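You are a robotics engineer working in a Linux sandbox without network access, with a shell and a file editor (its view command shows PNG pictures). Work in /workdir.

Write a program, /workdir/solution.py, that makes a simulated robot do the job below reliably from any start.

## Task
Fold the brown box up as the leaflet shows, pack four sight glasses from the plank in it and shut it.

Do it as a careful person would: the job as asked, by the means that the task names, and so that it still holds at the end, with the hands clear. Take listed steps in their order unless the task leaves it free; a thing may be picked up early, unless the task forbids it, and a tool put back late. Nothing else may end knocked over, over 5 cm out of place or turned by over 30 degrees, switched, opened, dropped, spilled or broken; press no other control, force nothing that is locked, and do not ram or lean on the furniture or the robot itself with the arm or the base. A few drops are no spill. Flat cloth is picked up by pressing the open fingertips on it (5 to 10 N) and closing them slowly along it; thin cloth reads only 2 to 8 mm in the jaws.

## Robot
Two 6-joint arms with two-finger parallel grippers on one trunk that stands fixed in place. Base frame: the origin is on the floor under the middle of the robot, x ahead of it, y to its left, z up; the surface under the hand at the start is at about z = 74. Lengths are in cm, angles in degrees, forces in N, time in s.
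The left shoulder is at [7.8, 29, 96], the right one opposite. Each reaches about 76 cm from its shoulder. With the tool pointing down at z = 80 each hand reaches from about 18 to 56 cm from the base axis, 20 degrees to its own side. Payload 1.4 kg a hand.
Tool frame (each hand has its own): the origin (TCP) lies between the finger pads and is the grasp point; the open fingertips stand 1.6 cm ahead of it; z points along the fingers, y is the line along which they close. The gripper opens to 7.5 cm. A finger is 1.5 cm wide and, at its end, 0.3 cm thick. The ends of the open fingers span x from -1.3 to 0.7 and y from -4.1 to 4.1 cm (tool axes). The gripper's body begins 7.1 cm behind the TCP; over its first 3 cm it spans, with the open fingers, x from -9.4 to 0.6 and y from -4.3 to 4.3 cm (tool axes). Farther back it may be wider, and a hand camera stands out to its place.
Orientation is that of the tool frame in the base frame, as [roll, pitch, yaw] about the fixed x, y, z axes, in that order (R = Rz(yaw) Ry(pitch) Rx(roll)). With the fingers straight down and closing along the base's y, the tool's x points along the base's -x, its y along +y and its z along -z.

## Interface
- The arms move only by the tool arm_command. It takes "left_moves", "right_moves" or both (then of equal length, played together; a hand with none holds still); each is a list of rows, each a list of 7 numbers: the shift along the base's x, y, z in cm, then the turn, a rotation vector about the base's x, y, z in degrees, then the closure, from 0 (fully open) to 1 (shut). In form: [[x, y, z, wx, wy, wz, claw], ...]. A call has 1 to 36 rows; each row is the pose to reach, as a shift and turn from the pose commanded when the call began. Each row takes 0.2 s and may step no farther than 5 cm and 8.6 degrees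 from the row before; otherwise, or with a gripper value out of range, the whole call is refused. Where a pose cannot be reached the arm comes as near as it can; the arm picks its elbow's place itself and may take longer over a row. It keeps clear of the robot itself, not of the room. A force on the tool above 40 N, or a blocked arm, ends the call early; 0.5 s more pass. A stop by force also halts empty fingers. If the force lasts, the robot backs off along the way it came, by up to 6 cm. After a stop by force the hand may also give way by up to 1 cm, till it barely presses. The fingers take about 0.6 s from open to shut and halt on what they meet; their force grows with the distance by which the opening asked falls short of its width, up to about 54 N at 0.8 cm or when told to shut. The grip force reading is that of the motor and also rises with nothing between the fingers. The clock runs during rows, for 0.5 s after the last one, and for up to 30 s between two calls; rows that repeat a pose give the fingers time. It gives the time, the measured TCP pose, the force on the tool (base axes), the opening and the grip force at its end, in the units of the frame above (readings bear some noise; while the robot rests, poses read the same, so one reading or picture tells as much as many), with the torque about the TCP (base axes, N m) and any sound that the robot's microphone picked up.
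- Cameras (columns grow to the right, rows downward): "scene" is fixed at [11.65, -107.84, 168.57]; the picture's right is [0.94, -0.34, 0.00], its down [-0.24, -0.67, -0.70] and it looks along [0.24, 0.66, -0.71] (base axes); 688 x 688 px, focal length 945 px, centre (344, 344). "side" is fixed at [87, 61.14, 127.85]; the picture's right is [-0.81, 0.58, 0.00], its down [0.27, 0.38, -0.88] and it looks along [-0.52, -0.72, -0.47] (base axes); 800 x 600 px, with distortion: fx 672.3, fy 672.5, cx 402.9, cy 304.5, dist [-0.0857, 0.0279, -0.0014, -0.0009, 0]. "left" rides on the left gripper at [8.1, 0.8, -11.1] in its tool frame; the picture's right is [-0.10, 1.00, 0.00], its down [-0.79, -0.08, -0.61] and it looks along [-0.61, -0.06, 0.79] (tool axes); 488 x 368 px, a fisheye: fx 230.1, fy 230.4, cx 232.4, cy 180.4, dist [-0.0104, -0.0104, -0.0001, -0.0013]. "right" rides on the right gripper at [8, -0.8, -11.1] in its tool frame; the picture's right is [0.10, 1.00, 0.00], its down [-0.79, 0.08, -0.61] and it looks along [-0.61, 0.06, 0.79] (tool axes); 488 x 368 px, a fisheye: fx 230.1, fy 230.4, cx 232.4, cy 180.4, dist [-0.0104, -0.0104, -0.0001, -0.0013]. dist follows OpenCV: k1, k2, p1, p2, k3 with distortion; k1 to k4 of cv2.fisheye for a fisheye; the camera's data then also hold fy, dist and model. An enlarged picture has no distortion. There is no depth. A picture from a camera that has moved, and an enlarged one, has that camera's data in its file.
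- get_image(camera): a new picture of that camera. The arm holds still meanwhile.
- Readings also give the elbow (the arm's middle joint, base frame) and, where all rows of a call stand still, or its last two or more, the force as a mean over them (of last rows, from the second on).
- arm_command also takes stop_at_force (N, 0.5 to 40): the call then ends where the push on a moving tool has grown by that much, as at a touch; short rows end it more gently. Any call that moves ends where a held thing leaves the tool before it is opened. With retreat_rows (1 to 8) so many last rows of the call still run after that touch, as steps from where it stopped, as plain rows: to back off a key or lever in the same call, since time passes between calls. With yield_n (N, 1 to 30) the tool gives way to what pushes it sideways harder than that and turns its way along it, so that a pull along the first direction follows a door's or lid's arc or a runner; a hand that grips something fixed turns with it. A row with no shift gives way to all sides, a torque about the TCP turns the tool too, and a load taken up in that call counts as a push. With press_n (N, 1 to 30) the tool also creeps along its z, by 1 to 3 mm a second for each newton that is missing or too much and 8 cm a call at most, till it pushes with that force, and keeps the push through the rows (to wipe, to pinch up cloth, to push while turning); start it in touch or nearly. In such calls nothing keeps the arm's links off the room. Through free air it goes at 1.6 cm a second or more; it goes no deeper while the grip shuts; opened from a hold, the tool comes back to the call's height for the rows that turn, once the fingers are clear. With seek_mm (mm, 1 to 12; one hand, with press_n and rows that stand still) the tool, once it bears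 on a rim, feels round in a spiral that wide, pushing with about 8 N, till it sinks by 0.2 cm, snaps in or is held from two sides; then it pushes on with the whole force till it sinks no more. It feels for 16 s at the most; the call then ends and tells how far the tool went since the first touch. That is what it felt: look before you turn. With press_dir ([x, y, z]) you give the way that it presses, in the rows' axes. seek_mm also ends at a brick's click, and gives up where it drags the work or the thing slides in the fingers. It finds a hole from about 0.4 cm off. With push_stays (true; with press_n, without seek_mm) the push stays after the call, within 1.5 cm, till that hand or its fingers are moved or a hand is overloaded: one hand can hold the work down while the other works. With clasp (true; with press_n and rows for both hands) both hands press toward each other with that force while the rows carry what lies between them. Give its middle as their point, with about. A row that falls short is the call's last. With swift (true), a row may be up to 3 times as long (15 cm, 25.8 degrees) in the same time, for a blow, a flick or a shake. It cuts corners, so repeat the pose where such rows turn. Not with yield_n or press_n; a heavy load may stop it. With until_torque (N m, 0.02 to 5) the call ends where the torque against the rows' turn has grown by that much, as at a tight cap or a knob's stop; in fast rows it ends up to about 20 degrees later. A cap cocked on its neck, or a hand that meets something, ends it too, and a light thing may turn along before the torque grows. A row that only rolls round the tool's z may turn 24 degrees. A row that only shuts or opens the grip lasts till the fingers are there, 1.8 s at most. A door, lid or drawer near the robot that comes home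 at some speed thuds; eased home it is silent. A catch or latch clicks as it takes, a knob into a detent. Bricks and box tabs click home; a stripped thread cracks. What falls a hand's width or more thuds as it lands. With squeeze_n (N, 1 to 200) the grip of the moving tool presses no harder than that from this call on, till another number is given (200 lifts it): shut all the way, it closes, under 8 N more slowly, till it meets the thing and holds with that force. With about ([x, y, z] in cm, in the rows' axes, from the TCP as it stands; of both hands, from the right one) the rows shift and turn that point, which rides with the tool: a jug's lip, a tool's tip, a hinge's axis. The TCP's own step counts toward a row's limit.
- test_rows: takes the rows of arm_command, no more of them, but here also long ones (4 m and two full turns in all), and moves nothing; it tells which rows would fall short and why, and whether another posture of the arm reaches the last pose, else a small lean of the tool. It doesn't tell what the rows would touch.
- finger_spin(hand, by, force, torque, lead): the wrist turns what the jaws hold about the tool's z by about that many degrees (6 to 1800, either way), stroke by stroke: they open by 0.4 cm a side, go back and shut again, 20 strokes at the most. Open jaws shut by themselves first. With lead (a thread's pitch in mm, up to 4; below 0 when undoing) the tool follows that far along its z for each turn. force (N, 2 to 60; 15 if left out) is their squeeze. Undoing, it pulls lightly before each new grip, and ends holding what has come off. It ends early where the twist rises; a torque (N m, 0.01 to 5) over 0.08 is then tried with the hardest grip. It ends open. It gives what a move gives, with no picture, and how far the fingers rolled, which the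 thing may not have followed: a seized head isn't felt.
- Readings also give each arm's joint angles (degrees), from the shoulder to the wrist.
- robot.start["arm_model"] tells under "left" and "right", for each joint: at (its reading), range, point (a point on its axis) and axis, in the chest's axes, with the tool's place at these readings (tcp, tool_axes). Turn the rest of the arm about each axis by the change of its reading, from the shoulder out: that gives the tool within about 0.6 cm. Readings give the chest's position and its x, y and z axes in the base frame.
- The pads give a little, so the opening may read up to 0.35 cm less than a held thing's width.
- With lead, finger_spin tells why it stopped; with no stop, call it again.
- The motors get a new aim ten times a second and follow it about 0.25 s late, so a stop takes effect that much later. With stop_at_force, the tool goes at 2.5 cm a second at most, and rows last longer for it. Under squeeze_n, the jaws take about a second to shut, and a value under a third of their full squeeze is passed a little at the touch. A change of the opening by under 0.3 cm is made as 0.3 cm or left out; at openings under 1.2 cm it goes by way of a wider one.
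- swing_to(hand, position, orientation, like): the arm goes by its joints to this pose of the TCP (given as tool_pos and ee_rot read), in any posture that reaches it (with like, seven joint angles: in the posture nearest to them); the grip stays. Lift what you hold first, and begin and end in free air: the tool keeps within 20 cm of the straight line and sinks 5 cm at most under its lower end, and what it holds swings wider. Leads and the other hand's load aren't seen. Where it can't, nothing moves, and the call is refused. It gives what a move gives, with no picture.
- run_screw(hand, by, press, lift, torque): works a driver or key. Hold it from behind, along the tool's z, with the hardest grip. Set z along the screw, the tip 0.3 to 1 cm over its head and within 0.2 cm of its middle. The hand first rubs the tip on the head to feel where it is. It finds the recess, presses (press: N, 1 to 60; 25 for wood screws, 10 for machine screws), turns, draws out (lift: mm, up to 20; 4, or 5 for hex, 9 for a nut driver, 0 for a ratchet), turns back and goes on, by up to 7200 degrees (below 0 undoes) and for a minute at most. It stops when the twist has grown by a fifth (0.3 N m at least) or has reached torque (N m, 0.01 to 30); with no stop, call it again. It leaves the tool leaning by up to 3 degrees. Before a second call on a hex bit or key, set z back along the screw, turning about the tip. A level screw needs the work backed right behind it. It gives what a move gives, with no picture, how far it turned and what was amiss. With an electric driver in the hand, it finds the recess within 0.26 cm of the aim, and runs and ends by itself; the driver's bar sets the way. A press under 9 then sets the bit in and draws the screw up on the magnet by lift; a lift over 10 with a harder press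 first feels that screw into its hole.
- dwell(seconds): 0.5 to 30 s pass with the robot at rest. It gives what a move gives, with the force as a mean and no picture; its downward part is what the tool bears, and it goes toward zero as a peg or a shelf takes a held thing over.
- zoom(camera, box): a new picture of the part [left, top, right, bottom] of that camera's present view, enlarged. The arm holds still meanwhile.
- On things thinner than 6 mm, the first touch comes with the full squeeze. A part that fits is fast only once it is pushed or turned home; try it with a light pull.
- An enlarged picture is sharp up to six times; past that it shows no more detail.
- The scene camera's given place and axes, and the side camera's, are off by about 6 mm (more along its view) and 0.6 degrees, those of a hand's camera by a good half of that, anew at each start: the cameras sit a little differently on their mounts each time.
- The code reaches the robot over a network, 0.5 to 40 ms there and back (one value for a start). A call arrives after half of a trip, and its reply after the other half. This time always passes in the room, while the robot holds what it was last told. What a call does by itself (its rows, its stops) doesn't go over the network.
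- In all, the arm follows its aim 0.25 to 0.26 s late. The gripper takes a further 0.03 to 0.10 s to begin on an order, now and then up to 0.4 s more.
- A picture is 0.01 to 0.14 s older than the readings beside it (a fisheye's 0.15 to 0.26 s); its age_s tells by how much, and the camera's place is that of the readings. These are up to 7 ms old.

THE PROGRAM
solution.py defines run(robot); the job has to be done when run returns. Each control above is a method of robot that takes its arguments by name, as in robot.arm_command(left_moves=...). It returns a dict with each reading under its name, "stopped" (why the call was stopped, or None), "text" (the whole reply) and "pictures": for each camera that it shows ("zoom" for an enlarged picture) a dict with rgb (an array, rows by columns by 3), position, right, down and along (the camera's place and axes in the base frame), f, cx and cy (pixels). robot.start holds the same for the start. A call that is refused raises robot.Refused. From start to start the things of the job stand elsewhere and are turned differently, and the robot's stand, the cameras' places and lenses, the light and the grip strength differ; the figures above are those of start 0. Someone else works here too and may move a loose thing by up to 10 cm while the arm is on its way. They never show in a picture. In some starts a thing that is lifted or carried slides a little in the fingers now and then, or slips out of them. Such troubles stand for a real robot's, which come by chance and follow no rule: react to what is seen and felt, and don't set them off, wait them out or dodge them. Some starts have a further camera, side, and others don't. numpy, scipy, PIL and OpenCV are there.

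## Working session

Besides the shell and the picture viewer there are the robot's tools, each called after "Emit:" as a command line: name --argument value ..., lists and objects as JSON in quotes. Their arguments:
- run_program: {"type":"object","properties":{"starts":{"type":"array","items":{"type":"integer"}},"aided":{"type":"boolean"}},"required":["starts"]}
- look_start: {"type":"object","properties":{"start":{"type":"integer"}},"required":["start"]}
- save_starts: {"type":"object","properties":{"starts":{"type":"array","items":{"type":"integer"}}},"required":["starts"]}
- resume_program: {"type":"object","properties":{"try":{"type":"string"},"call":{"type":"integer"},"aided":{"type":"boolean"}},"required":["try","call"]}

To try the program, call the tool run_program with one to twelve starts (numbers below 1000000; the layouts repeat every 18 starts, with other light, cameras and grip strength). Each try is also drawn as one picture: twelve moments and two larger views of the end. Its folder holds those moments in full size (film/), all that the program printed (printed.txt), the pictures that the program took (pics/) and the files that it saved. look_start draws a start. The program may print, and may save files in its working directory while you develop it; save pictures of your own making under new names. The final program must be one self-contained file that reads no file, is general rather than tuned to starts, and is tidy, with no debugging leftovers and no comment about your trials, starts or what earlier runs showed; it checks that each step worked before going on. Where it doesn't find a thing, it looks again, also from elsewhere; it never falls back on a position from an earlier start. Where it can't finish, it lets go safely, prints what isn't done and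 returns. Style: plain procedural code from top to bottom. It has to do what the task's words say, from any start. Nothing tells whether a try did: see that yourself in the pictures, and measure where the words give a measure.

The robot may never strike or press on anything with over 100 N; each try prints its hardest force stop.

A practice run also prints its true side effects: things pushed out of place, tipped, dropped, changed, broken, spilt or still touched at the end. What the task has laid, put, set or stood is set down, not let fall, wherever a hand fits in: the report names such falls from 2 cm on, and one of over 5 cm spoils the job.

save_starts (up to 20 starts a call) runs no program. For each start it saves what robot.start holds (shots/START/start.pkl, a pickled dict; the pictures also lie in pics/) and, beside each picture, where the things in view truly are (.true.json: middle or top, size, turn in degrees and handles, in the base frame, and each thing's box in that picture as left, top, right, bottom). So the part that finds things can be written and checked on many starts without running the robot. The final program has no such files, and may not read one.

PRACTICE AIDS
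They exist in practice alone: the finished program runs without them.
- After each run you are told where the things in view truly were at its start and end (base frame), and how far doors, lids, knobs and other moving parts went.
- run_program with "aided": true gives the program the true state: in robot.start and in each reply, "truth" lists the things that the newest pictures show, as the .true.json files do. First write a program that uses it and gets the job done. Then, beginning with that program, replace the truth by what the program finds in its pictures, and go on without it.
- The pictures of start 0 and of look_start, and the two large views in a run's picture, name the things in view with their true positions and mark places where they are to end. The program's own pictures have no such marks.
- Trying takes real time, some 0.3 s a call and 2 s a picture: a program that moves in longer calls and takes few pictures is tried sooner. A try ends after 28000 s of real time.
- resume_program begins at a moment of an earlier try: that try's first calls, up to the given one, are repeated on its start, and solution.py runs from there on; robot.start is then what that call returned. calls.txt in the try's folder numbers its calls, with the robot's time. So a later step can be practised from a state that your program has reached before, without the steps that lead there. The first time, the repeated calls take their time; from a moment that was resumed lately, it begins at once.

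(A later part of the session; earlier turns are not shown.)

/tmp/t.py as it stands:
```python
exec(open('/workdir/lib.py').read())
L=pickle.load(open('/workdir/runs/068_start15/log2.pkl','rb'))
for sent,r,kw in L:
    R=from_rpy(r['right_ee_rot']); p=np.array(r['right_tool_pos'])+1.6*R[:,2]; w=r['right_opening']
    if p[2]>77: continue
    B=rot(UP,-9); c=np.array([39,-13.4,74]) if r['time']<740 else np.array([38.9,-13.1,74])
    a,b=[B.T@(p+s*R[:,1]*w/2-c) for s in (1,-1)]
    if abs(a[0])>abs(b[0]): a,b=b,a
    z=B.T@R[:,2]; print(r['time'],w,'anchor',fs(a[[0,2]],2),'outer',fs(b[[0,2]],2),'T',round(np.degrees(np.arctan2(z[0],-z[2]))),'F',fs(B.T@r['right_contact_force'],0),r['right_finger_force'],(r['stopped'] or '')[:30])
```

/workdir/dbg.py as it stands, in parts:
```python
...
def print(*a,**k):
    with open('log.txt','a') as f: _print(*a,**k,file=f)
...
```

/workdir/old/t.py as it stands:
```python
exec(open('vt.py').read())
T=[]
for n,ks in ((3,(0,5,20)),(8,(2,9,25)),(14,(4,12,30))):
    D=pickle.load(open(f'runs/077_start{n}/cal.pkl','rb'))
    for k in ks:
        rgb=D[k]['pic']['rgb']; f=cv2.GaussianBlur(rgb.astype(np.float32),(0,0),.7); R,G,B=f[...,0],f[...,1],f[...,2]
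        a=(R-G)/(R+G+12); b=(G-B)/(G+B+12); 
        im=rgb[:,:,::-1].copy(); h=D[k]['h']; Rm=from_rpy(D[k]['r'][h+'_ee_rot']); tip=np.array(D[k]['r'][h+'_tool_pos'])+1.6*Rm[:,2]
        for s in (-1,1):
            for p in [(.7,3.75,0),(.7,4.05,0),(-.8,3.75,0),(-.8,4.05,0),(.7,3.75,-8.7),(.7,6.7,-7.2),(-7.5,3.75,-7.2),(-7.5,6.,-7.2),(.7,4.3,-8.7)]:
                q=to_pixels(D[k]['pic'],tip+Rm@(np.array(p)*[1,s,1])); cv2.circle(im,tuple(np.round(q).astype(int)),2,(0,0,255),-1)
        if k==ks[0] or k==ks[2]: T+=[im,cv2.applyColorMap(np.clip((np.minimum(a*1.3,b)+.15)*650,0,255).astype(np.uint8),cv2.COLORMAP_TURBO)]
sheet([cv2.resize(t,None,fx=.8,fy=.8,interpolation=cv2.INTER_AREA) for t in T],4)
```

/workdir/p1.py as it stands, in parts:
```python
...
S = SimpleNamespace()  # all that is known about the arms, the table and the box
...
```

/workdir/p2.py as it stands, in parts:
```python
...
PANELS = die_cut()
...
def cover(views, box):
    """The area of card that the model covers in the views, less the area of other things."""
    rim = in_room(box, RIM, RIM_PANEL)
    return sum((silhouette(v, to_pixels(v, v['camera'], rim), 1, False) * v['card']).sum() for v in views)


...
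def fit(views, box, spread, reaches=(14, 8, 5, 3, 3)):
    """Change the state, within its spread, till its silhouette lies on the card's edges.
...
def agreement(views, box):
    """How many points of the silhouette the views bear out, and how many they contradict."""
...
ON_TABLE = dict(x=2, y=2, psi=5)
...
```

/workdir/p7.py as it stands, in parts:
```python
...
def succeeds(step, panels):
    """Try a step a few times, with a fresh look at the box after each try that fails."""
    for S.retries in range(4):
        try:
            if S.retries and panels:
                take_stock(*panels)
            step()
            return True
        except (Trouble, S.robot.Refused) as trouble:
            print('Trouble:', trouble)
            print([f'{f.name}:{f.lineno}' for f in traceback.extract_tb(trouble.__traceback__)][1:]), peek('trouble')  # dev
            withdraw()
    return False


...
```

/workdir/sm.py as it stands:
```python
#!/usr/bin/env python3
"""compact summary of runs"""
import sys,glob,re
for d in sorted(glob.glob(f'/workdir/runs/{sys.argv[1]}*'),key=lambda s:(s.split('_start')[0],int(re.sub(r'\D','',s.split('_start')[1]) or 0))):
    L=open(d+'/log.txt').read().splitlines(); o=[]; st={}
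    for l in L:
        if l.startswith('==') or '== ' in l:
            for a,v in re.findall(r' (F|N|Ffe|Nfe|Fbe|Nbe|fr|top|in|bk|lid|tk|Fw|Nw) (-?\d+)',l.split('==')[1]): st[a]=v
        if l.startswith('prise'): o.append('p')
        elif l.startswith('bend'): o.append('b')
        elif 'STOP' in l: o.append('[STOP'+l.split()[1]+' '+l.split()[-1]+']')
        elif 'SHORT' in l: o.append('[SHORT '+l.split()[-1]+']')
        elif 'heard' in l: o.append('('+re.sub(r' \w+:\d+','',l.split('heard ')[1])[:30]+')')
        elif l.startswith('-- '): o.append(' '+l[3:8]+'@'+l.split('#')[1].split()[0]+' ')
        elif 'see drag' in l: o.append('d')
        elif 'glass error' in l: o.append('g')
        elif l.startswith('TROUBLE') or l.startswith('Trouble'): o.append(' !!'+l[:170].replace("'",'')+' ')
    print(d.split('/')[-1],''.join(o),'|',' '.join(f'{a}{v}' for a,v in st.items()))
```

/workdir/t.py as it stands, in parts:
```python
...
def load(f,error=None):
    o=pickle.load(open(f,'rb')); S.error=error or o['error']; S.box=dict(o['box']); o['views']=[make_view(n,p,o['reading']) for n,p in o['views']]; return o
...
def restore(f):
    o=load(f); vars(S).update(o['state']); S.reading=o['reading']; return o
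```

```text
truly, at the start (base frame, cm): brown box middle [41.7, -21.9, 74.1], turned 148.0 degrees; sight glass middle [36.9, 3.8, 75.8], turned 38.0 degrees; brown box inside top [41.6, -22.0, 74.3], turned 148.0 degrees; sight glass middle [28.9, 4.0, 75.8], turned -2.0 degrees; sight glass middle [52.8, 3.3, 75.8], turned 118.0 degrees; sight glass middle [44.8, 3.6, 75.8], turned 78.0 degrees; brown box right side middle [32.9, -16.4, 74.1], turned to 0.0 degrees (shut 90.0, open 0.0); brown box right back ear middle [27.3, -25.6, 74.1], turned to 0.0 degrees (shut 90.0, open 0.0); brown box back wall middle [35.9, -31.1, 74.1], turned to -0.0 degrees (shut 90.0, open 0.0); brown box right front ear middle [38.8, -7.1, 74.1], turned to -0.0 degrees (shut 90.0, open 0.0); brown box front wall middle [47.4, -12.7, 74.1], turned to -0.0 degrees (shut 90.0, open 0.0); brown box wall top middle [48.7, -10.6, 74.1], turned to 0.0 degrees (shut 90.0, open 0.0); brown box right lid wing middle [22.4, -35.1, 74.1], turned to 0.0 degrees (shut 90.0, open 0.0); brown box left side middle [50.4, -27.4, 74.1], turned to 0.0 degrees (shut 90.0, open 0.0); brown box lid middle [30.5, -39.8, 74.1], turned to 0.0 degrees (shut 90.0, open 0.0); brown box left back ear middle [44.7, -36.5, 74.1], turned to 0.0 degrees (shut 90.0, open 0.0)
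truly, at the end (base frame, cm): brown box middle [37.3, -11.1, 74.1], turned 168.0 degrees; brown box inside top [37.2, -11.3, 74.3], turned 168.0 degrees; brown box back wall middle [35.5, -19.7, 76.3], turned to 87.3 degrees (shut 90.0, open 0.0); plank middle [40.9, 3.7, 74.4], turned -92.0 degrees; brown box lid middle [37.1, -11.8, 78.1], turned to 95.1 degrees (shut 90.0, open 0.0); brown box wall top middle [38.9, -2.9, 78.5], turned to 81.5 degrees (shut 90.0, open 0.0); brown box front wall middle [39.0, -2.6, 76.3], turned to 89.4 degrees (shut 90.0, open 0.0); brown box right lid wing middle [29.8, -10.0, 76.5], turned to 95.0 degrees (shut 90.0, open 0.0); brown box inner wall middle [38.9, -3.3, 76.4], turned to 98.2 degrees (shut 90.0, open 0.0); brown box right side middle [29.3, -9.4, 76.3], turned to 89.6 degrees (shut 90.0, open 0.0); brown box lid flap middle [38.8, -3.7, 76.1], turned to 83.6 degrees (shut 90.0, open 0.0); brown box left side middle [45.3, -12.7, 76.3], turned to 89.6 degrees (shut 90.0, open 0.0); duster middle [59.8, 16.9, 76.0], its own corners [[48.0, 17.4, 74.1], [60.1, 22.8, 74.1], [71.0, 8.9, 76.5], [67.8, 18.3, 75.8]], 21% lying open; white plug middle [49.6, -56.5, 74.6], turned -90.0 degrees; white plug middle [49.6, -59.5, 74.6], turned -90.0 degrees
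truly, parts that move: brown box right side turns from 90 (shut) to 0 (open) degrees: 0 at the start, 0 to 142.6 on the way, 89.6 at the end; brown box right back ear turns from 90 (shut) to 0 (open) degrees: 0 at the start, -19.1 to 168.4 on the way, 89.3 at the end; brown box back wall turns from 90 (shut) to 0 (open) degrees: -0 at the start, -3.9 to 90.6 on the way, 87.3 at the end; brown box right front ear turns from 90 (shut) to 0 (open) degrees: -0 at the start, -18.6 to 166.1 on the way, 89.5 at the end; brown box front wall turns from 90 (shut) to 0 (open) degrees: -0 at the start, -0 to 91 on the way, 89.4 at the end; brown box wall top turns from 90 (shut) to 0 (open) degrees: 0 at the start, -0.1 to 96.1 on the way, 81.5 at the end; brown box right lid wing turns from 90 (shut) to 0 (open) degrees: 0 at the start, 0 to 172 on the way, 95 at the end; brown box left side turns from 90 (shut) to 0 (open) degrees: 0 at the start, 0 to 137.5 on the way, 89.6 at the end
TROUBLE gave up

start 46: the program ran to its end; ended at 1367 s after 954 calls; force stops 0; side effects: none; picture: runs/103_start46/film.png
truly, at the start (base frame, cm): brown box middle [43.9, -19.7, 74.1], turned -171.0 degrees; sight glass middle [30.7, 4.9, 75.8], turned 1.0 degrees; brown box inside top [43.9, -19.9, 74.3], turned -171.0 degrees; sight glass middle [46.7, 5.2, 75.8], turned 81.0 degrees; sight glass middle [38.7, 5.1, 75.8], turned 41.0 degrees; sight glass middle [54.7, 5.3, 75.8], turned 121.0 degrees; plank middle [42.7, 5.1, 74.4], turned -89.0 degrees; brown box right front ear middle [32.0, -10.5, 74.1], turned to -0.0 degrees (shut 90.0, open 0.0); brown box right side middle [33.7, -21.4, 74.1], turned to 0.0 degrees (shut 90.0, open 0.0); brown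 box inner wall middle [41.4, -4.2, 74.1], turned to 0.0 degrees (shut 90.0, open 0.0); brown box wall top middle [41.8, -6.6, 74.1], turned to -0.0 degrees (shut 90.0, open 0.0); brown box front wall middle [42.2, -9.0, 74.1], turned to -0.0 degrees (shut 90.0, open 0.0); brown box right back ear middle [35.4, -32.0, 74.1], turned to 0.0 degrees (shut 90.0, open 0.0); brown box back wall middle [45.6, -30.4, 74.1], turned to -0.0 degrees (shut 90.0, open 0.0); brown box left front ear middle [52.4, -7.2, 74.1], turned to -0.0 degrees (shut 90.0, open 0.0); brown box left side middle [54.1, -18.1, 74.1], turned to 0.0 degrees (shut 90.0, open 0.0)
truly, at the end (base frame, cm): brown box middle [38.4, -10.4, 74.1], turned 169.0 degrees; brown box back wall middle [36.6, -19.0, 76.3], turned to 87.3 degrees (shut 90.0, open 0.0); plank middle [42.7, 5.1, 74.4], turned -89.0 degrees; brown box lid middle [38.2, -11.1, 78.1], turned to 95.0 degrees (shut 90.0, open 0.0); brown box wall top middle [40.0, -2.2, 78.5], turned to 86.3 degrees (shut 90.0, open 0.0); brown box right front ear middle [34.6, -1.1, 76.3], turned to 89.5 degrees (shut 90.0, open 0.0); brown box front wall middle [40.1, -1.9, 76.3], turned to 89.3 degrees (shut 90.0, open 0.0); brown box right lid wing middle [30.9, -9.4, 76.5], turned to 95.3 degrees (shut 90.0, open 0.0); brown box inner wall middle [39.9, -2.6, 76.4], turned to 92.7 degrees (shut 90.0, open 0.0); brown box right side middle [30.4, -8.8, 76.3], turned to 89.6 degrees (shut 90.0, open 0.0); brown box left side middle [46.4, -12.0, 76.3], turned to 89.6 degrees (shut 90.0, open 0.0); duster middle [64.8, 16.9, 76.0], its own corners [[53.0, 17.4, 74.1], [65.1, 22.8, 74.1], [76.0, 8.9, 76.5], [72.8, 18.3, 75.8]], 21% lying open; white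 plug middle [54.6, -56.5, 74.6], turned -90.0 degrees
truly, parts that move: brown box right front ear turns from 90 (shut) to 0 (open) degrees: -0 at the start, -0.5 to 165.8 on the way, 89.5 at the end; brown box right side turns from 90 (shut) to 0 (open) degrees: 0 at the start, 0 to 131.8 on the way, 89.6 at the end; brown box inner wall turns from 90 (shut) to 0 (open) degrees: 0 at the start, 0 to 109.2 on the way, 92.7 at the end; brown box wall top turns from 90 (shut) to 0 (open) degrees: -0 at the start, -0.1 to 96.6 on the way, 86.3 at the end; brown box front wall turns from 90 (shut) to 0 (open) degrees: -0 at the start, -0 to 91.5 on the way, 89.3 at the end; brown box right back ear turns from 90 (shut) to 0 (open) degrees: 0 at the start, 0 to 159.5 on the way, 89.3 at the end; brown box back wall turns from 90 (shut) to 0 (open) degrees: -0 at the start, -4.3 to 90.6 on the way, 87.3 at the end; brown box left front ear turns from 90 (shut) to 0 (open) degrees: -0 at the start, -17 to 167.9 on the way, 89.5 at the end
TROUBLE gave up

start 47: the program ran to its end; ended at 1415 s after 1020 calls; force stops 0; side effects: none; picture: runs/103_start47/film.png
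truly, at the start (base frame, cm): brown box middle [35.3, -22.6, 74.1], turned -173.0 degrees; sight glass middle [43.1, 5.1, 75.8], turned 74.0 degrees; brown box inside top [35.3, -22.7, 74.3], turned -173.0 degrees; sight glass middle [51.0, 4.2, 75.8], turned 114.0 degrees; sight glass middle [27.2, 6.8, 75.8], turned -6.0 degrees; sight glass middle [35.1, 5.9, 75.8], turned 34.0 degrees; plank middle [39.1, 5.5, 74.4], turned -96.0 degrees; brown box inner wall middle [33.4, -6.9, 74.1], turned to 0.0 degrees (shut 90.0, open 0.0); brown box wall top middle [33.7, -9.3, 74.1], turned to -0.0 degrees (shut 90.0, open 0.0); brown box front wall middle [34.0, -11.8, 74.1], turned to -0.0 degrees (shut 90.0, open 0.0); brown box right front ear middle [23.8, -12.8, 74.1], turned to -0.0 degrees (shut 90.0, open 0.0); brown box right side middle [25.0, -23.8, 74.1], turned to 0.0 degrees (shut 90.0, open 0.0); brown box left front ear middle [44.2, -10.4, 74.1], turned to -0.0 degrees (shut 90.0, open 0.0); brown box left side middle [45.5, -21.4, 74.1], turned to 0.0 degrees (shut 90.0, open 0.0); brown box back wall middle [36.5, -33.3, 74.1], turned to -0.0 degrees (shut 90.0, open 0.0); brown box right back ear middle [26.3, -34.4, 74.1], turned to 0.0 degrees (shut 90.0, open 0.0)
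truly, at the end (base frame, cm): brown box middle [36.8, -11.5, 74.1], turned 172.0 degrees; sight glass middle [40.2, -15.8, 75.3], turned -3.0 degrees; brown box inside top [36.7, -11.7, 74.3], turned 172.0 degrees; sight glass middle [33.3, -14.5, 75.3], turned 14.0 degrees; sight glass middle [34.1, -8.4, 75.3], turned 64.0 degrees; sight glass middle [51.0, 4.2, 75.8], turned 114.0 degrees; brown box lid flap middle [32.7, -39.1, 84.2], turned to 53.7 degrees (shut 90.0, open 0.0); brown box right lid wing middle [26.4, -29.8, 80.9], turned to 95.6 degrees (shut 90.0, open 0.0); brown box lid middle [33.8, -31.3, 79.2], turned to -0.7 degrees (shut 90.0, open 0.0); brown box left lid wing middle [41.4, -32.0, 80.9], turned to 95.5 degrees (shut 90.0, open 0.0); brown box wall top middle [38.0, -3.2, 78.5], turned to 85.9 degrees (shut 90.0, open 0.0); brown box right front ear middle [32.6, -2.5, 76.3], turned to 89.5 degrees (shut 90.0, open 0.0); brown box inner wall middle [37.9, -3.6, 76.4], turned to 93.2 degrees (shut 90.0, open 0.0); brown box front wall middle [38.0, -2.9, 76.3], turned to 89.3 degrees (shut 90.0, open 0.0); brown box right side middle [28.7, -10.3, 76.3], turned to 89.1 degrees (shut 90.0, open 0.0); brown box left front ear middle [43.4, -4.1, 76.3], turned to 89.5 degrees (shut 90.0, open 0.0)
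truly, parts that move: brown box inner wall turns from 90 (shut) to 0 (open) degrees: 0 at the start, -0.1 to 112.3 on the way, 93.2 at the end; brown box wall top turns from 90 (shut) to 0 (open) degrees: -0 at the start, -0.2 to 91.9 on the way, 85.9 at the end; brown box front wall turns from 90 (shut) to 0 (open) degrees: -0 at the start, -0.2 to 91.5 on the way, 89.3 at the end; brown box right front ear turns from 90 (shut) to 0 (open) degrees: -0 at the start, -8 to 166.6 on the way, 89.5 at the end; brown box right side turns from 90 (shut) to 0 (open) degrees: 0 at the start, 0 to 138.9 on the way, 89.1 at the end; brown box left front ear turns from 90 (shut) to 0 (open) degrees: -0 at the start, -5.6 to 172 on the way, 89.5 at the end; brown box left side turns from 90 (shut) to 0 (open) degrees: 0 at the start, 0 to 138 on the way, 89.1 at the end; brown box back wall turns from 90 (shut) to 0 (open) degrees: -0 at the start, -1 to 75.4 on the way, 24.6 at the end
TROUBLE gave up

start 48: the program ran to its end; ended at 1256 s after 884 calls; force stops 0; side effects: none; picture: runs/103_start48/film.png
truly, at the start (base frame, cm): brown box middle [43.7, -22.2, 74.1], turned 162.0 degrees; sight glass middle [41.4, 3.6, 75.8], turned 41.0 degrees; brown box inside top [43.6, -22.3, 74.3], turned 162.0 degrees; sight glass middle [49.4, 3.8, 75.8], turned 81.0 degrees; sight glass middle [33.4, 3.4, 75.8], turned 1.0 degrees; sight glass middle [57.4, 4.0, 75.8], turned 121.0 degrees; brown box right side middle [33.9, -18.9, 74.1], turned to 0.0 degrees (shut 90.0, open 0.0); brown box right front ear middle [37.4, -8.4, 74.1], turned to -0.0 degrees (shut 90.0, open 0.0); plank middle [45.4, 3.7, 74.4], turned -89.0 degrees; brown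 box right back ear middle [30.5, -29.1, 74.1], turned to 0.0 degrees (shut 90.0, open 0.0); brown box front wall middle [47.1, -11.9, 74.1], turned to -0.0 degrees (shut 90.0, open 0.0); brown box wall top middle [47.9, -9.5, 74.1], turned to 0.0 degrees (shut 90.0, open 0.0); brown box inner wall middle [48.6, -7.2, 74.1], turned to 0.0 degrees (shut 90.0, open 0.0); brown box back wall middle [40.2, -32.4, 74.1], turned to -0.0 degrees (shut 90.0, open 0.0); brown box left side middle [53.5, -25.4, 74.1], turned to 0.0 degrees (shut 90.0, open 0.0); brown box right lid wing middle [28.0, -39.5, 74.1], turned to 0.0 degrees (shut 90.0, open 0.0)
truly, at the end (base frame, cm): brown box middle [37.3, -12.7, 74.1], turned 171.0 degrees; brown box back wall middle [36.0, -21.4, 76.3], turned to 87.5 degrees (shut 90.0, open 0.0); brown box lid middle [37.2, -13.4, 78.1], turned to 94.8 degrees (shut 90.0, open 0.0); brown box wall top middle [38.6, -4.4, 78.5], turned to 84.0 degrees (shut 90.0, open 0.0); brown box right lid wing middle [29.8, -12.0, 76.5], turned to 95.0 degrees (shut 90.0, open 0.0); plank middle [45.4, 3.7, 74.4], turned -89.0 degrees; brown box right side middle [29.3, -11.5, 76.3], turned to 89.6 degrees (shut 90.0, open 0.0); brown box front wall middle [38.6, -4.1, 76.3], turned to 89.3 degrees (shut 90.0, open 0.0); brown box inner wall middle [38.5, -4.8, 76.4], turned to 95.0 degrees (shut 90.0, open 0.0); brown box left side middle [45.4, -13.9, 76.3], turned to 89.5 degrees (shut 90.0, open 0.0); duster middle [64.8, 16.9, 76.0], its own corners [[53.0, 17.4, 74.1], [65.1, 22.8, 74.1], [76.0, 8.9, 76.5], [72.8, 18.3, 75.8]], 21% lying open; white plug middle [54.6, -56.5, 74.6], turned -90.0 degrees; white plug middle [54.6, -59.5, 74.6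], turned -90.0 degrees
truly, parts that move: brown box right side turns from 90 (shut) to 0 (open) degrees: 0 at the start, 0 to 141.7 on the way, 89.6 at the end; brown box right front ear turns from 90 (shut) to 0 (open) degrees: -0 at the start, -16 to 166.6 on the way, 89.5 at the end; brown box right back ear turns from 90 (shut) to 0 (open) degrees: 0 at the start, -16.2 to 166.2 on the way, 89.4 at the end; brown box front wall turns from 90 (shut) to 0 (open) degrees: -0 at the start, -0.2 to 90.8 on the way, 89.3 at the end; brown box wall top turns from 90 (shut) to 0 (open) degrees: 0 at the start, -0.1 to 97.4 on the way, 84 at the end; brown box inner wall turns from 90 (shut) to 0 (open) degrees: 0 at the start, 0 to 110.2 on the way, 95 at the end; brown box back wall turns from 90 (shut) to 0 (open) degrees: -0 at the start, -1.9 to 90.6 on the way, 87.5 at the end; brown box left side turns from 90 (shut) to 0 (open) degrees: 0 at the start, 0 to 134.7 on the way, 89.5 at the end
TROUBLE gave up

start 49: the program ran to its end; ended at 1430 s after 1050 calls; force stops 1, the hardest at 40 N; side effects: none; picture: runs/103_start49/film.png
truly, at the start (base frame, cm): brown box middle [46.6, -21.6, 74.1], turned 161.0 degrees; sight glass middle [60.7, 2.9, 75.8], turned 115.0 degrees; brown box inside top [46.5, -21.8, 74.3], turned 161.0 degrees; sight glass middle [36.8, 5.1, 75.8], turned -5.0 degrees; sight glass middle [44.7, 4.4, 75.8], turned 35.0 degrees; sight glass middle [52.7, 3.6, 75.8], turned 75.0 degrees; brown box right back ear middle [33.4, -28.5, 74.1], turned to 0.0 degrees (shut 90.0, open 0.0); brown box right side middle [36.8, -18.3, 74.1], turned to 0.0 degrees (shut 90.0, open 0.0); brown box back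 wall middle [43.1, -31.9, 74.1], turned to -0.0 degrees (shut 90.0, open 0.0); brown box right lid wing middle [30.8, -38.9, 74.1], turned to 0.0 degrees (shut 90.0, open 0.0); brown box right front ear middle [40.3, -7.9, 74.1], turned to -0.0 degrees (shut 90.0, open 0.0); brown box lid middle [39.8, -41.6, 74.1], turned to 0.0 degrees (shut 90.0, open 0.0); brown box front wall middle [50.0, -11.4, 74.1], turned to -0.0 degrees (shut 90.0, open 0.0); brown box wall top middle [50.8, -9.0, 74.1], turned to 0.0 degrees (shut 90.0, open 0.0); brown box left back ear middle [52.9, -35.1, 74.1], turned to 0.0 degrees (shut 90.0, open 0.0); brown box left side middle [56.3, -24.9, 74.1], turned to 0.0 degrees (shut 90.0, open 0.0)
truly, at the end (base frame, cm): brown box middle [41.2, -11.0, 74.1], turned 169.0 degrees; brown box inside top [41.2, -11.1, 74.3], turned 169.0 degrees; brown box back wall middle [39.5, -19.5, 76.3], turned to 89.3 degrees (shut 90.0, open 0.0); brown box lid middle [41.1, -11.5, 78.1], turned to 93.1 degrees (shut 90.0, open 0.0); brown box wall top middle [42.8, -2.8, 78.5], turned to 74.7 degrees (shut 90.0, open 0.0); plank middle [48.7, 4.0, 74.4], turned -95.0 degrees; brown box right lid wing middle [33.7, -9.8, 76.5], turned to 95.2 degrees (shut 90.0, open 0.0); brown box front wall middle [42.9, -2.5, 76.3], turned to 89.6 degrees (shut 90.0, open 0.0); brown box inner wall middle [42.7, -3.1, 76.5], turned to 104.1 degrees (shut 90.0, open 0.0); brown box right side middle [33.2, -9.4, 76.3], turned to 89.4 degrees (shut 90.0, open 0.0); brown box left side middle [49.2, -12.6, 76.3], turned to 89.4 degrees (shut 90.0, open 0.0); duster middle [69.8, 16.9, 76.0], its own corners [[58.0, 17.4, 74.1], [70.1, 22.8, 74.1], [81.0, 8.9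, 76.5], [77.8, 18.3, 75.8]], 21% lying open; white plug middle [59.6, -56.5, 74.6], turned -90.0 degrees
truly, parts that move: brown box right back ear turns from 90 (shut) to 0 (open) degrees: 0 at the start, 0 to 167.1 on the way, 89.5 at the end; brown box right side turns from 90 (shut) to 0 (open) degrees: 0 at the start, 0 to 130.3 on the way, 89.4 at the end; brown box back wall turns from 90 (shut) to 0 (open) degrees: -0 at the start, -5.5 to 90.6 on the way, 89.3 at the end; brown box right lid wing turns from 90 (shut) to 0 (open) degrees: 0 at the start, 0 to 172 on the way, 95.2 at the end; brown box right front ear turns from 90 (shut) to 0 (open) degrees: -0 at the start, -0.7 to 166.1 on the way, 89.6 at the end; brown box lid turns from 90 (shut) to 0 (open) degrees: 0 at the start, -0.9 to 93.1 on the way, 93.1 at the end; brown box front wall turns from 90 (shut) to 0 (open) degrees: -0 at the start, -0.1 to 91.2 on the way, 89.6 at the end; brown box wall top turns from 90 (shut) to 0 (open) degrees: 0 at the start, -0.1 to 82.5 on the way, 74.7 at the end
TROUBLE gave up

start 50: the program ran to its end; ended at 1414 s after 1004 calls; force stops 0; side effects: none; picture: runs/103_start50/film.png
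truly, at the start (base frame, cm): brown box middle [40.3, -11.6, 74.1], turned 175.0 degrees; sight glass middle [45.5, 14.7, 75.8], turned 121.0 degrees; brown box inside top [40.3, -11.8, 74.3], turned 175.0 degrees; sight glass middle [21.5, 14.1, 75.8], turned 1.0 degrees; sight glass middle [29.5, 14.3, 75.8], turned 41.0 degrees; sight glass middle [37.5, 14.5, 75.8], turned 81.0 degrees; brown box right side middle [30.0, -10.7, 74.1], turned to 0.0 degrees (shut 90.0, open 0.0); brown box right back ear middle [29.1, -21.4, 74.1], turned to 0.0 degrees (shut 90.0, open 0.0); brown box right front ear middle [31.1, 0.3, 74.1], turned to -0.0 degrees (shut 90.0, open 0.0); brown box back wall middle [39.3, -22.4, 74.1], turned to -0.0 degrees (shut 90.0, open 0.0); brown box front wall middle [41.3, -0.8, 74.1], turned to -0.0 degrees (shut 90.0, open 0.0); brown box wall top middle [41.5, 1.6, 74.1], turned to -0.0 degrees (shut 90.0, open 0.0); plank middle [33.5, 14.4, 74.4], turned -89.0 degrees; brown box right lid wing middle [29.1, -32.1, 74.1], turned to 0.0 degrees (shut 90.0, open 0.0); brown box inner wall middle [41.7, 4.1, 74.1], turned to 0.0 degrees (shut 90.0, open 0.0); brown box left side middle [50.6, -12.6, 74.1], turned to 0.0 degrees (shut 90.0, open 0.0)
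truly, at the end (base frame, cm): brown box middle [38.5, -12.2, 74.1], turned 170.0 degrees; sight glass middle [41.3, -16.1, 75.3], turned 44.0 degrees; brown box inside top [38.4, -12.4, 74.3], turned 170.0 degrees; sight glass middle [34.3, -15.3, 75.3], turned 10.0 degrees; sight glass middle [42.1, -10.2, 75.3], turned 55.0 degrees; sight glass middle [21.3, 12.8, 75.8], turned 16.0 degrees; brown box lid flap middle [33.8, -39.7, 84.2], turned to 52.9 degrees (shut 90.0, open 0.0); brown box right lid wing middle [27.8, -30.3, 80.9], turned to 95.6 degrees (shut 90.0, open 0.0); brown box lid middle [35.1, -31.9, 79.3], turned to -1.1 degrees (shut 90.0, open 0.0); brown box left lid wing middle [42.6, -32.8, 80.9], turned to 95.7 degrees (shut 90.0, open 0.0); brown box right back ear middle [31.4, -19.5, 76.3], turned to 88.1 degrees (shut 90.0, open 0.0); brown box back wall middle [36.7, -22.7, 75.1], turned to 24.9 degrees (shut 90.0, open 0.0); brown box left back ear middle [42.7, -21.5, 76.3], turned to 85.8 degrees (shut 90.0, open 0.0); brown box right side middle [30.4, -10.8, 76.3], turned to 89.1 degrees (shut 90.0, open 0.0); white plug middle [44.9, -46.7, 74.6], turned -89.0 degrees; brown box left side middle [46.5, -13.6, 76.3], turned to 89.1 degrees (shut 90.0, open 0.0)
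truly, parts that move: brown box right side turns from 90 (shut) to 0 (open) degrees: 0 at the start, -0.1 to 143.5 on the way, 89.1 at the end; brown box right back ear turns from 90 (shut) to 0 (open) degrees: 0 at the start, -21.6 to 168.4 on the way, 88.1 at the end; brown box right front ear turns from 90 (shut) to 0 (open) degrees: -0 at the start, -21 to 166.3 on the way, 89.5 at the end; brown box back wall turns from 90 (shut) to 0 (open) degrees: -0 at the start, -5.4 to 78.1 on the way, 24.9 at the end; brown box front wall turns from 90 (shut) to 0 (open) degrees: -0 at the start, -0.2 to 91.2 on the way, 89.3 at the end; brown box wall top turns from 90 (shut) to 0 (open) degrees: -0 at the start, -0.1 to 96.1 on the way, 86.3 at the end; brown box right lid wing turns from 90 (shut) to 0 (open) degrees: 0 at the start, 0 to 172 on the way, 95.6 at the end; brown box inner wall turns from 90 (shut) to 0 (open) degrees: 0 at the start, -0.1 to 111 on the way, 92.7 at the end
TROUBLE gave up
```

```bash
cd /workdir; ./sm.py 103 | sed 's/Trouble: //g; s/\[STOP\([0-9]*\) \([a-z_]*\):[0-9]*\]/[S\1 \2]/g' | cut -c1-700
```

```text
103_start36  calib@43 dpbbdbpbb raise@352  turn_@431  !!the inner wall has not rolled over the ears  !!there is no free way for the right hand  !!the inner wall has not rolled over the ears [S657 roll_front] !!the inner wall has not rolled over the ears  !!TROUBLE gave up []  | N85 Nbe89 Nfe83 F82 Fbe87 Ffe91 fr51 top48 in67 bk3
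103_start38  calib@44 dpdbbpb[S308 bend_wall]bdb raise@421  turn_@488 (click, click) make_@556  fold_@682  bend_@703 ggg pack_@792  shut_@852  | N89 Nbe89 Nfe89 F89 Fbe89 Ffe91 fr91 top84 in95 Fw95 tk84 Nw97 bk87 lid95
103_start40  calib@44 dpdbbbdbpbbdbdbb raise@552  turn_@618 [SHORT go:773](click, click) make_@683  fold_@806  bend_@826 gggg pack_@944  !!the lid is not shut with its tuck inside  !!the lid is not shut with its tuck inside  !!the lid is not shut with its tuck inside  !!the lid is not shut with its tuck inside  !!TROUBLE gave up []  | N88 Nfe89 Nbe90 F91 Fbe88 Ffe92 fr88 top82 in97 tk84 Fw96 Nw96 bk88 lid95
103_start41  calib@43 dpdpdbbpbb[S399 bend_wall]d[S461 bend_wall]b !!the box is not to be seen as it should be  raise@488  turn_@552 [S579 roll_front][S580 roll_front][S581 roll_front][S582 roll_front] !!the tabs of the inner wall have not clicked home  !!the inner wall has not rolled over the ears [S788 roll_front][S789 roll_front][S790 roll_front][S791 roll_front] !!the inner wall has not rolled over the ears [S825 roll_front][S826 roll_front][S827 roll_front][S828 roll_front] !!the hand found nothing to bear on  !!TROUBLE gave up []  | N81 Nbe83 Nfe85 F86 Fbe88 Ffe88 fr42 bk3 top55 in27
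103_start42  calib@44 pddbbbdbbpbbdbbdb raise@584  turn_@660 [S684 roll_front][S685 roll_front][S686 roll_front][S687 roll_front] !!the inner wall has not rolled over the ears [S744 roll_front][S745 roll_front] !!the inner wall has not rolled over the ears [S783 roll_front][S784 roll_front] !!the inner wall has not rolled over the ears [S822 roll_front][S823 roll_front][S824 roll_front] !!the inner wall has not rolled over the ears  !!TROUBLE gave up []  | N78 Nfe89 F77 Fbe88 Nbe89 Ffe91 fr68 bk3 top74 in4
103_start43  calib@43 ddppbdbbpp[S395 bend_wall]b[S441 bend_wall]d[S503 bend_wall]b raise@548  turn_@614 (click, click) make_@683  fold_@817  bend_@839 gggg !!there is no further glass to be seen  !!there is no further glass to be seen  !!there is no further glass to be seen  !!there is no further glass to be seen  !!TROUBLE gave up []  | N89 Nbe90 Nfe89 F88 Fbe86 Ffe92 fr91 top84 in94 Fw95 tk52 Nw96 lid0 bk26
103_start45  calib@43 ppdbd[S212 bend_wall]bdbpbb[S402 raise_wall][S441 bend_wall]dbb raise@550  turn_@631 (click, click) make_@699  fold_@826  bend_@847 gggg pack_@968  !!the lid is not shut with its tuck inside  !!the lid is not shut with its tuck inside  !!the lid is not shut with its tuck inside  !!the lid is not shut with its tuck inside  !!TROUBLE gave up []  | N90 Nbe89 Nfe89 F89 Fbe89 Ffe90 fr91 top82 in98 Fw93 tk84 Nw95 bk87 lid95
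103_start46  calib@43 ppdbbpbbb raise@363  !!an ear has not gone in  turn_@472 (click, click) make_@538  fold_@658  bend_@676 gggg pack_@793  !!the lid is not shut with its tuck inside  !!the lid is not shut with its tuck inside  !!the lid is not shut with its tuck inside  !!the lid is not shut with its tuck inside  !!TROUBLE gave up []  | N88 Nbe89 F90 Fbe87 Ffe90 Nfe90 fr90 top87 in92 bk88 Fw94 tk84 Nw96 lid94
103_start47  calib@43 dpbdbbdbbpbbbdbb raise@575  turn_@636 (click, click) make_@707  fold_@829  bend_@846 gg !!the box is not to be seen as it should be g !!the box is not to be seen as it should be  !!the box is not to be seen as it should be  !!the box is not to be seen as it should be  !!TROUBLE gave up []  | N88 Nbe89 Nfe90 F90 Fbe85 Ffe92 fr91 top88 in92 Fw96 lid0 tk54 Nw96 bk25
103_start48  calib@43 pdb[S156 bend_wall][S160 bend_wall][S161 bend_wall]bbpbb raise@325  turn_@389 (click, click) make_@453  fold_@577  bend_@596 gggg pack_@720  !!the lid is not shut with its tuck inside  !!the lid is not shut with its tuck inside  !!the lid is not shut with its tuck inside  !!the lid is not shut with its tuck inside  !!TROUBLE gave up []  | N89 Nbe89 Nfe89 F89 Fbe89 Ffe89 fr89 top84 in94 Fw92 tk85 Nw96 bk87 lid94
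103_start49  calib@44 ppdbbpbbd[S391 bend_wall]db raise@468  turn_@538 [S565 roll_front][S567 roll_front][S568 roll_front][SHORT go:773](click, click) make_@616  fold_@745  bend_@761 gggg pack_@884  !!the lid is not shut with its tuck inside  !!the lid is not shut with its tuck inside  !!the lid is not shut with its tuck inside  !!the lid is not shut with its tuck inside  !!TROUBLE gave up []  | N87 Nbe89 F89 Fbe89 Ffe90 Nfe89 fr90 top75 in104 tk87 Fw95 Nw95 bk91 lid92
103_start50  calib@44 ppdbbbpb[S374 bend_wall]bb raise@423  turn_@507 (click, click) make_@570  fold_@698  bend_@719 [SHORT pick_glass:1609][SHORT pick_glass:1609][SHORT pick_glass:1609][SHORT pick_glass:1609][SHORT pick_glass:1609][SHORT pick_glass:1609][SHORT pick_glass:1609][SHORT pick_glass:1609][SHORT pick_glass:1609][SHORT pick_glass:1609][SHORT pick_glass:1609][SHORT pick_glass:1609][SHORT pick_glass:1609][SHORT pick_glass:1609][SHORT pick_glass:1609][SHORT pick_glass:1609][SHORT pick_glass:1609][SHORT pick_glass:1609][SHORT pick_glass:1609][SHORT pick_glass:1609][SHORT pick_glass:1609][SHORT pick_glass:1609][SHORT pick_glass:1609][SHORT pick_glass:1609][SHORT pick_glass:1609][SHORT p
```

```bash
cd /workdir; cat > z7.py <<'E'
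exec(open('/workdir/t.py').read())
for d in sorted(glob.glob('runs/10[23]_*')):
  k=0
  for f in sorted(glob.glob(d+'/look*.pkl')):
    o=pickle.load(open(f,'rb')); w=o['where']; t=o['stale']
    if len(o['views'])!=2 or t.get('lid',0)<70 or 'approach' in w: continue
    o=restore(f); V=o['views']; S.box.update({n:90. for n in PANELS if n!='base'},back=88.)
    x=fit(V,S.box,{**ON_TABLE,'lid':12,'back':2})[0]
    print(f[5:],round(t['lid']+t['back'],1),round(x['lid']+x['back'],1),[tuple(map(int,agreement(V,dict(x,tuck=a)))) for a in (90,10,-10)],[int(cover(V,dict(x,tuck=a))) for a in (90,10)]); 
    break
E
python3 z7.py
```

```text
102_start18/look1058.pkl 182.3 178.7 [(691, 6), (680, 5), (675, 34)] [12283, 12147]
102_start19/look0841.pkl 182.3 179.5 [(763, 1), (702, 30), (696, 41)] [12064, 11843]
102_start20/look0891.pkl 182.4 179.4 [(745, 1), (683, 34), (678, 44)] [12718, 12388]
102_start21/look0961.pkl 182.3 178.5 [(767, 0), (739, 28), (734, 28)] [12338, 12488]
102_start24/look1131.pkl 182.3 180.2 [(624, 2), (566, 32), (560, 48)] [11954, 11735]
102_start26/look0971.pkl 182.3 179.4 [(727, 1), (665, 33), (660, 51)] [12402, 12087]
102_start33/look0945.pkl 172.9 173.2 [(610, 52), (608, 36), (600, 45)] [14044, 14551]
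102_start34/look1091.pkl 182.3 179.5 [(651, 3), (651, 29), (651, 33)] [12809, 13136]
102_start35/look0927.pkl 182.3 177.8 [(785, 6), (703, 35), (703, 42)] [12528, 12627]
103_start38/look0852.pkl 182.4 180.2 [(696, 1), (637, 26), (628, 43)] [11751, 11555]
103_start40/look1008.pkl 182.4 179.5 [(632, 69), (632, 45), (632, 45)] [12722, 13044]
103_start45/look1030.pkl 182.3 180.8 [(542, 93), (544, 60), (543, 45)] [11997, 12152]
103_start46/look0851.pkl 182.3 180.2 [(383, 85), (383, 61), (388, 43)] [12467, 12685]
103_start48/look0781.pkl 182.3 180.8 [(476, 84), (476, 53), (476, 55)] [12585, 12794]
103_start49/look0947.pkl 182.3 179.9 [(584, 81), (584, 51), (584, 55)] [12622, 12913]
```

```bash
cd /workdir; for s in 38 43 47 50; do echo "## $s"; sed -n '/bend_back_wall done/,$p' runs/103_start$s/log.txt | grep -E "glasses|glass error|Trouble|SHORT|^\[" | cut -c1-250 | awk '/SHORT/{if(n++>3) next} {print}' | head -24; done
```

```text
## 38
== see survey_glasses:1540 #707 t991 box 37.7 -11.5 -9 (e 0.04 0.11 -0.5)
glasses [] [[55.9, 10.2, 75.8], [48.1, 10.8, 75.8], [39.7, 10.2, 75.8], [31.9, 10.9, 75.8]]
glass error -0.30 0.10 0.00   glass l -9.51 22.09 1.28 |e 0.1 -0.0 -0.1 |r -0 -0 0 |F -1 -1 3 | 5.15 22.8
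== see survey_glasses:1540 #734 t1028 box 37.7 -11.5 -9 (e -0.03 0.09 -0.4)
glasses [[3.9, -3.8]] [[55.9, 10.2, 75.8], [48.1, 10.8, 75.8], [39.7, 10.3, 75.8]]
glass error -0.50 0.15 0.00   glass l -1.69 22.92 1.28 |e 0.1 -0.1 -0.1 |r -0 -0 -0 |F -2 2 0 | 5.14 23.7
== see survey_glasses:1540 #762 t1065 box 37.7 -11.5 -9 (e -0.02 0.08 -0.4)
glasses [[3.9, -3.9], [-2.7, -3.2]] [[55.9, 10.2, 75.8], [48.1, 10.8, 75.8]]
glass error -0.40 0.35 0.00   glass l 6.27 23.93 1.22 |e -0.0 -0.1 -0.1 |r -0 -0 -0 |F -4 -0 1 | 5.16 24.0
== see survey_glasses:1540 #789 t1101 box 37.7 -11.5 -9 (e 0.03 0.13 -0.3)
glasses [[3.8, -3.8], [3.8, 3.0], [-2.5, -3.9], [0.5, -0.4]] [[55.9, 10.2, 75.8]]
-- pack_glasses done #792 t1107 cpu 7
## 43
== see survey_glasses:1540 #843 t1129 box 37.2 -12.6 -9 (e 0.55 0.64 -0.4) in 94(94)
glasses [] [[45.9, 6.0, 75.8], [37.8, 6.0, 75.8], [30.0, 7.2, 75.8]]
glass error -0.10 0.65 0.00   glass l -11.58 17.69 1.32 |e -0.3 -0.0 -0.0 |r 0 1 0 |F -3 2 2 | 5.14 26.2
== see survey_glasses:1540 #870 t1165 box 37.2 -12.6 -9 (e 0.55 0.63 -0.3)
glasses [[3.9, -3.2]] [[45.9, 6.0, 75.8], [37.8, 6.0, 75.8]]
glass error -0.15 0.80 0.00   glass l -3.15 18.52 1.35 |e 0.2 -0.1 0.0 |r 0 -0 0 |F -1 1 3 | 5.14 20.7
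== see survey_glasses:1540 #898 t1202 box 37.2 -12.6 -9 (e 0.52 0.57 -0.3)
glasses [[-2.7, -2.8], [3.9, -3.3]] [[45.9, 5.8, 75.8]]
glass error -0.35 1.05 0.00   glass l 4.16 19.60 1.24 |e -0.3 0.1 -0.1 |r 0 1 0 |F -2 -0 2 | 5.14 26.0
== see survey_glasses:1540 #926 t1239 box 37.2 -12.6 -9 (e 0.58 0.69 -0.3)
glasses [[-2.6, -2.6], [3.8, 2.7], [4.0, -3.1]] [[36.6, -18.2, 75.8]]
glass error 0.35 0.40 0.00   glass r -2.98 -3.58 0.67 |e -0.1 -0.3 -0.2 |r -1 0 -0 |F 2 2 0 | 5.16 21.3
== see survey_glasses:1540 #971 t1296 box 36.7 -12.4 -9 (e 0.50 0.53 -0.2)
glasses [[3.8, 2.6], [-4.0, 3.8], [3.7, -3.6]] [[36.7, -11.0, 75.8]]
== see survey_glasses:1540 #984 t1315 box 36.7 -12.4 -9 (e 0.49 0.54 -0.2)
glasses [[3.8, 2.6], [-4.0, 3.8], [4.0, -3.3]] []
Trouble: there is no further glass to be seen
['pack_glasses:1644']
== see survey_glasses:1540 #1001 t1338 box 36.7 -12.4 -9 (e 0.45 0.57 -0.2)
glasses [[3.8, 2.6], [-3.9, 3.7], [3.6, -3.7]] []
Trouble: there is no further glass to be seen
['pack_glasses:1644']
== see survey_glasses:1540 #1018 t1360 box 36.7 -12.4 -9 (e 0.47 0.57 -0.3)
glasses [[3.8, 2.7], [-4.0, 3.9], [4.0, -3.0]] [[36.6, -11.0, 75.8]]
## 47
== see survey_glasses:1540 #850 t1159 box 36.8 -11.5 -8 (e 0.88 0.30 -1.2)
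glasses [] [[36.3, 6.1, 75.8], [28.5, 7.0, 75.8], [43.6, 4.6, 75.8], [51.4, 3.6, 75.8]]
glass error 0.65 0.55 0.00   glass l -12.58 16.82 1.29 |e 0.1 0.1 -0.1 |r 0 -0 0 |F -1 1 2 | 5.14 23.1
== see survey_glasses:1540 #880 t1201 box 36.8 -11.5 -8 (e 0.88 0.27 -1.1)
glasses [[3.6, -4.3]] [[36.3, 6.1, 75.8], [43.6, 4.5, 75.8], [51.4, 3.6, 75.8]]
glass error 0.40 0.40 0.00   glass l -4.80 16.82 1.36 |e 0.1 -0.1 0.0 |r -0 -0 -0 |F -1 0 3 | 5.14 21.3
== see survey_glasses:1540 #907 t1239 box 36.8 -11.5 -8 (e 0.86 0.35 -1.1)
glasses [[-3.4, -4.1], [3.7, -4.4]] [[43.6, 4.5, 75.8], [51.4, 3.6, 75.8], [38.2, -11.9, 75.8]]
Trouble: the box is not to be seen as it should be
['pack_glasses:1639', 'survey_glasses:1540', 'see:1847', 'see:693']
== see survey_glasses:1540 #938 t1290 box 36.8 -11.5 -8 (e 1.00 0.31 -1.0)
glasses [[-3.0, -4.2], [3.8, -4.5], [0.4, -0.9]] [[51.9, 3.6, 75.8], [44.1, 5.2, 75.8]]
glass error 0.35 0.45 0.00   glass l 2.84 17.29 1.33 |e -0.1 -0.1 -0.0 |r -0 0 -0 |F -0 0 3 | 5.14 22.6
Trouble: the box is not to be seen as it should be
['pack_glasses:1639', 'survey_glasses:1540', 'see:1847', 'see:693']
Trouble: the box is not to be seen as it should be
['pack_glasses:1639', 'survey_glasses:1540', 'see:1847', 'see:693']
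== see survey_glasses:1540 #999 t1383 box 36.8 -11.5 -8 (e 0.92 0.28 -0.9)
glasses [[-3.1, 2.8], [-3.1, -3.1], [3.7, -3.4]] [[51.9, 3.6, 75.8], [37.0, -18.8, 75.8]]
Trouble: the box is not to be seen as it should be
['pack_glasses:1639', 'survey_glasses:1540', 'see:1847', 'see:693']
## 50
== see survey_glasses:1540 #723 t1015 box 38.4 -12.1 -10 (e -0.07 0.68 0.5) Nbe 88(96)
glasses [] [[29.2, 14.4, 75.8], [45.0, 15.4, 75.8], [37.0, 15.3, 75.8], [21.1, 14.1, 75.8]]
glass error -0.25 0.90 0.00    SHORT left hand out of reach, approached as far as the arm can row 1 (row 1: the arm would meet the robot's body; short by 0.4 cm and 0.0 degrees) succeeds:1774 pack_glasses:1653 pick_glass:1609
   SHORT left hand out of reach, approached as far as the arm can row 1 (row 1: the arm would meet the robot's body; short by 1.4 cm and 1.0 degrees) succeeds:1774 pack_glasses:1653 pick_glass:1609
   SHORT left hand out of reach, approached as far as the arm can row 1 (row 1: the arm would meet the robot's body; short by 2.3 cm and 1.0 degrees) succeeds:1774 pack_glasses:1653 pick_glass:1609
   SHORT left hand out of reach, approached as far as the arm can row 1 (row 1: the arm would meet the robot's body; short by 2.2 cm and 1.0 degrees) succeeds:1774 pack_glasses:1653 pick_glass:1609
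== see survey_glasses:1540 #743 t1046 box 38.4 -12.1 -10 (e -0.13 0.60 0.4) Nbe 88(96)
glasses [] [[29.1, 14.4, 75.8], [45.1, 15.6, 75.8], [37.0, 15.3, 75.8], [21.1, 14.1, 75.8]]
== see survey_glasses:1540 #762 t1076 box 38.4 -12.1 -10 (e -0.14 0.62 0.4) Nbe 88(96)
glasses [] [[29.2, 14.4, 75.8], [45.0, 15.4, 75.8], [37.0, 15.3, 75.8], [21.1, 14.1, 75.8]]
== see survey_glasses:1540 #783 t1108 box 38.4 -12.1 -10 (e -0.13 0.60 0.4) Nbe 88(96)
glasses [] [[29.1, 14.4, 75.8], [45.0, 15.4, 75.8], [37.0, 15.3, 75.8], [21.1, 14.1, 75.8]]
== see survey_glasses:1540 #805 t1140 box 38.4 -12.1 -10 (e -0.13 0.65 0.4) Nbe 88(96)
glasses [] [[29.1, 14.4, 75.8], [45.0, 15.4, 75.8], [37.0, 15.4, 75.8], [21.1, 14.1, 75.8]]
== see survey_glasses:1540 #826 t1172 box 38.4 -12.1 -10 (e -0.13 0.63 0.5) Nbe 88(96)
glasses [] [[29.1, 14.4, 75.8], [45.0, 15.4, 75.8], [37.0, 15.3, 75.8], [21.1, 14.1, 75.8]]
== see survey_glasses:1540 #847 t1203 box 38.4 -12.1 -10 (e -0.13 0.61 0.4) Nbe 88(96)
glasses [] [[29.1, 14.4, 75.8], [44.8, 15.3, 75.8], [37.0, 15.1, 75.8], [21.1, 14.1, 75.8]]
== see survey_glasses:1540 #867 t1234 box 38.4 -12.1 -10 (e -0.12 0.65 0.5) Nbe 88(96)
glasses [] [[29.1, 14.2, 75.8], [44.8, 15.3, 75.8], [37.0, 15.1, 75.8]]
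glass error -0.75 0.85 0.00   glass l -13.73 24.77 1.22 |e 0.0 0.1 -0.1 |r 0 0 -0 |F -0 0 2 | 5.15 22.5
== see survey_glasses:1540 #895 t1271 box 38.5 -12.2 -10 (e -0.15 0.70 0.4) Nbe 88(96)
glasses [[3.6, -3.2]] [[44.8, 15.3, 75.8], [36.9, 15.1, 75.8]]
glass error -0.95 0.80 0.00   glass l -6.20 26.13 1.36 |e 0.0 0.0 0.0 |r -0 -0 0 |F -2 0 -0 | 5.15 20.4
```

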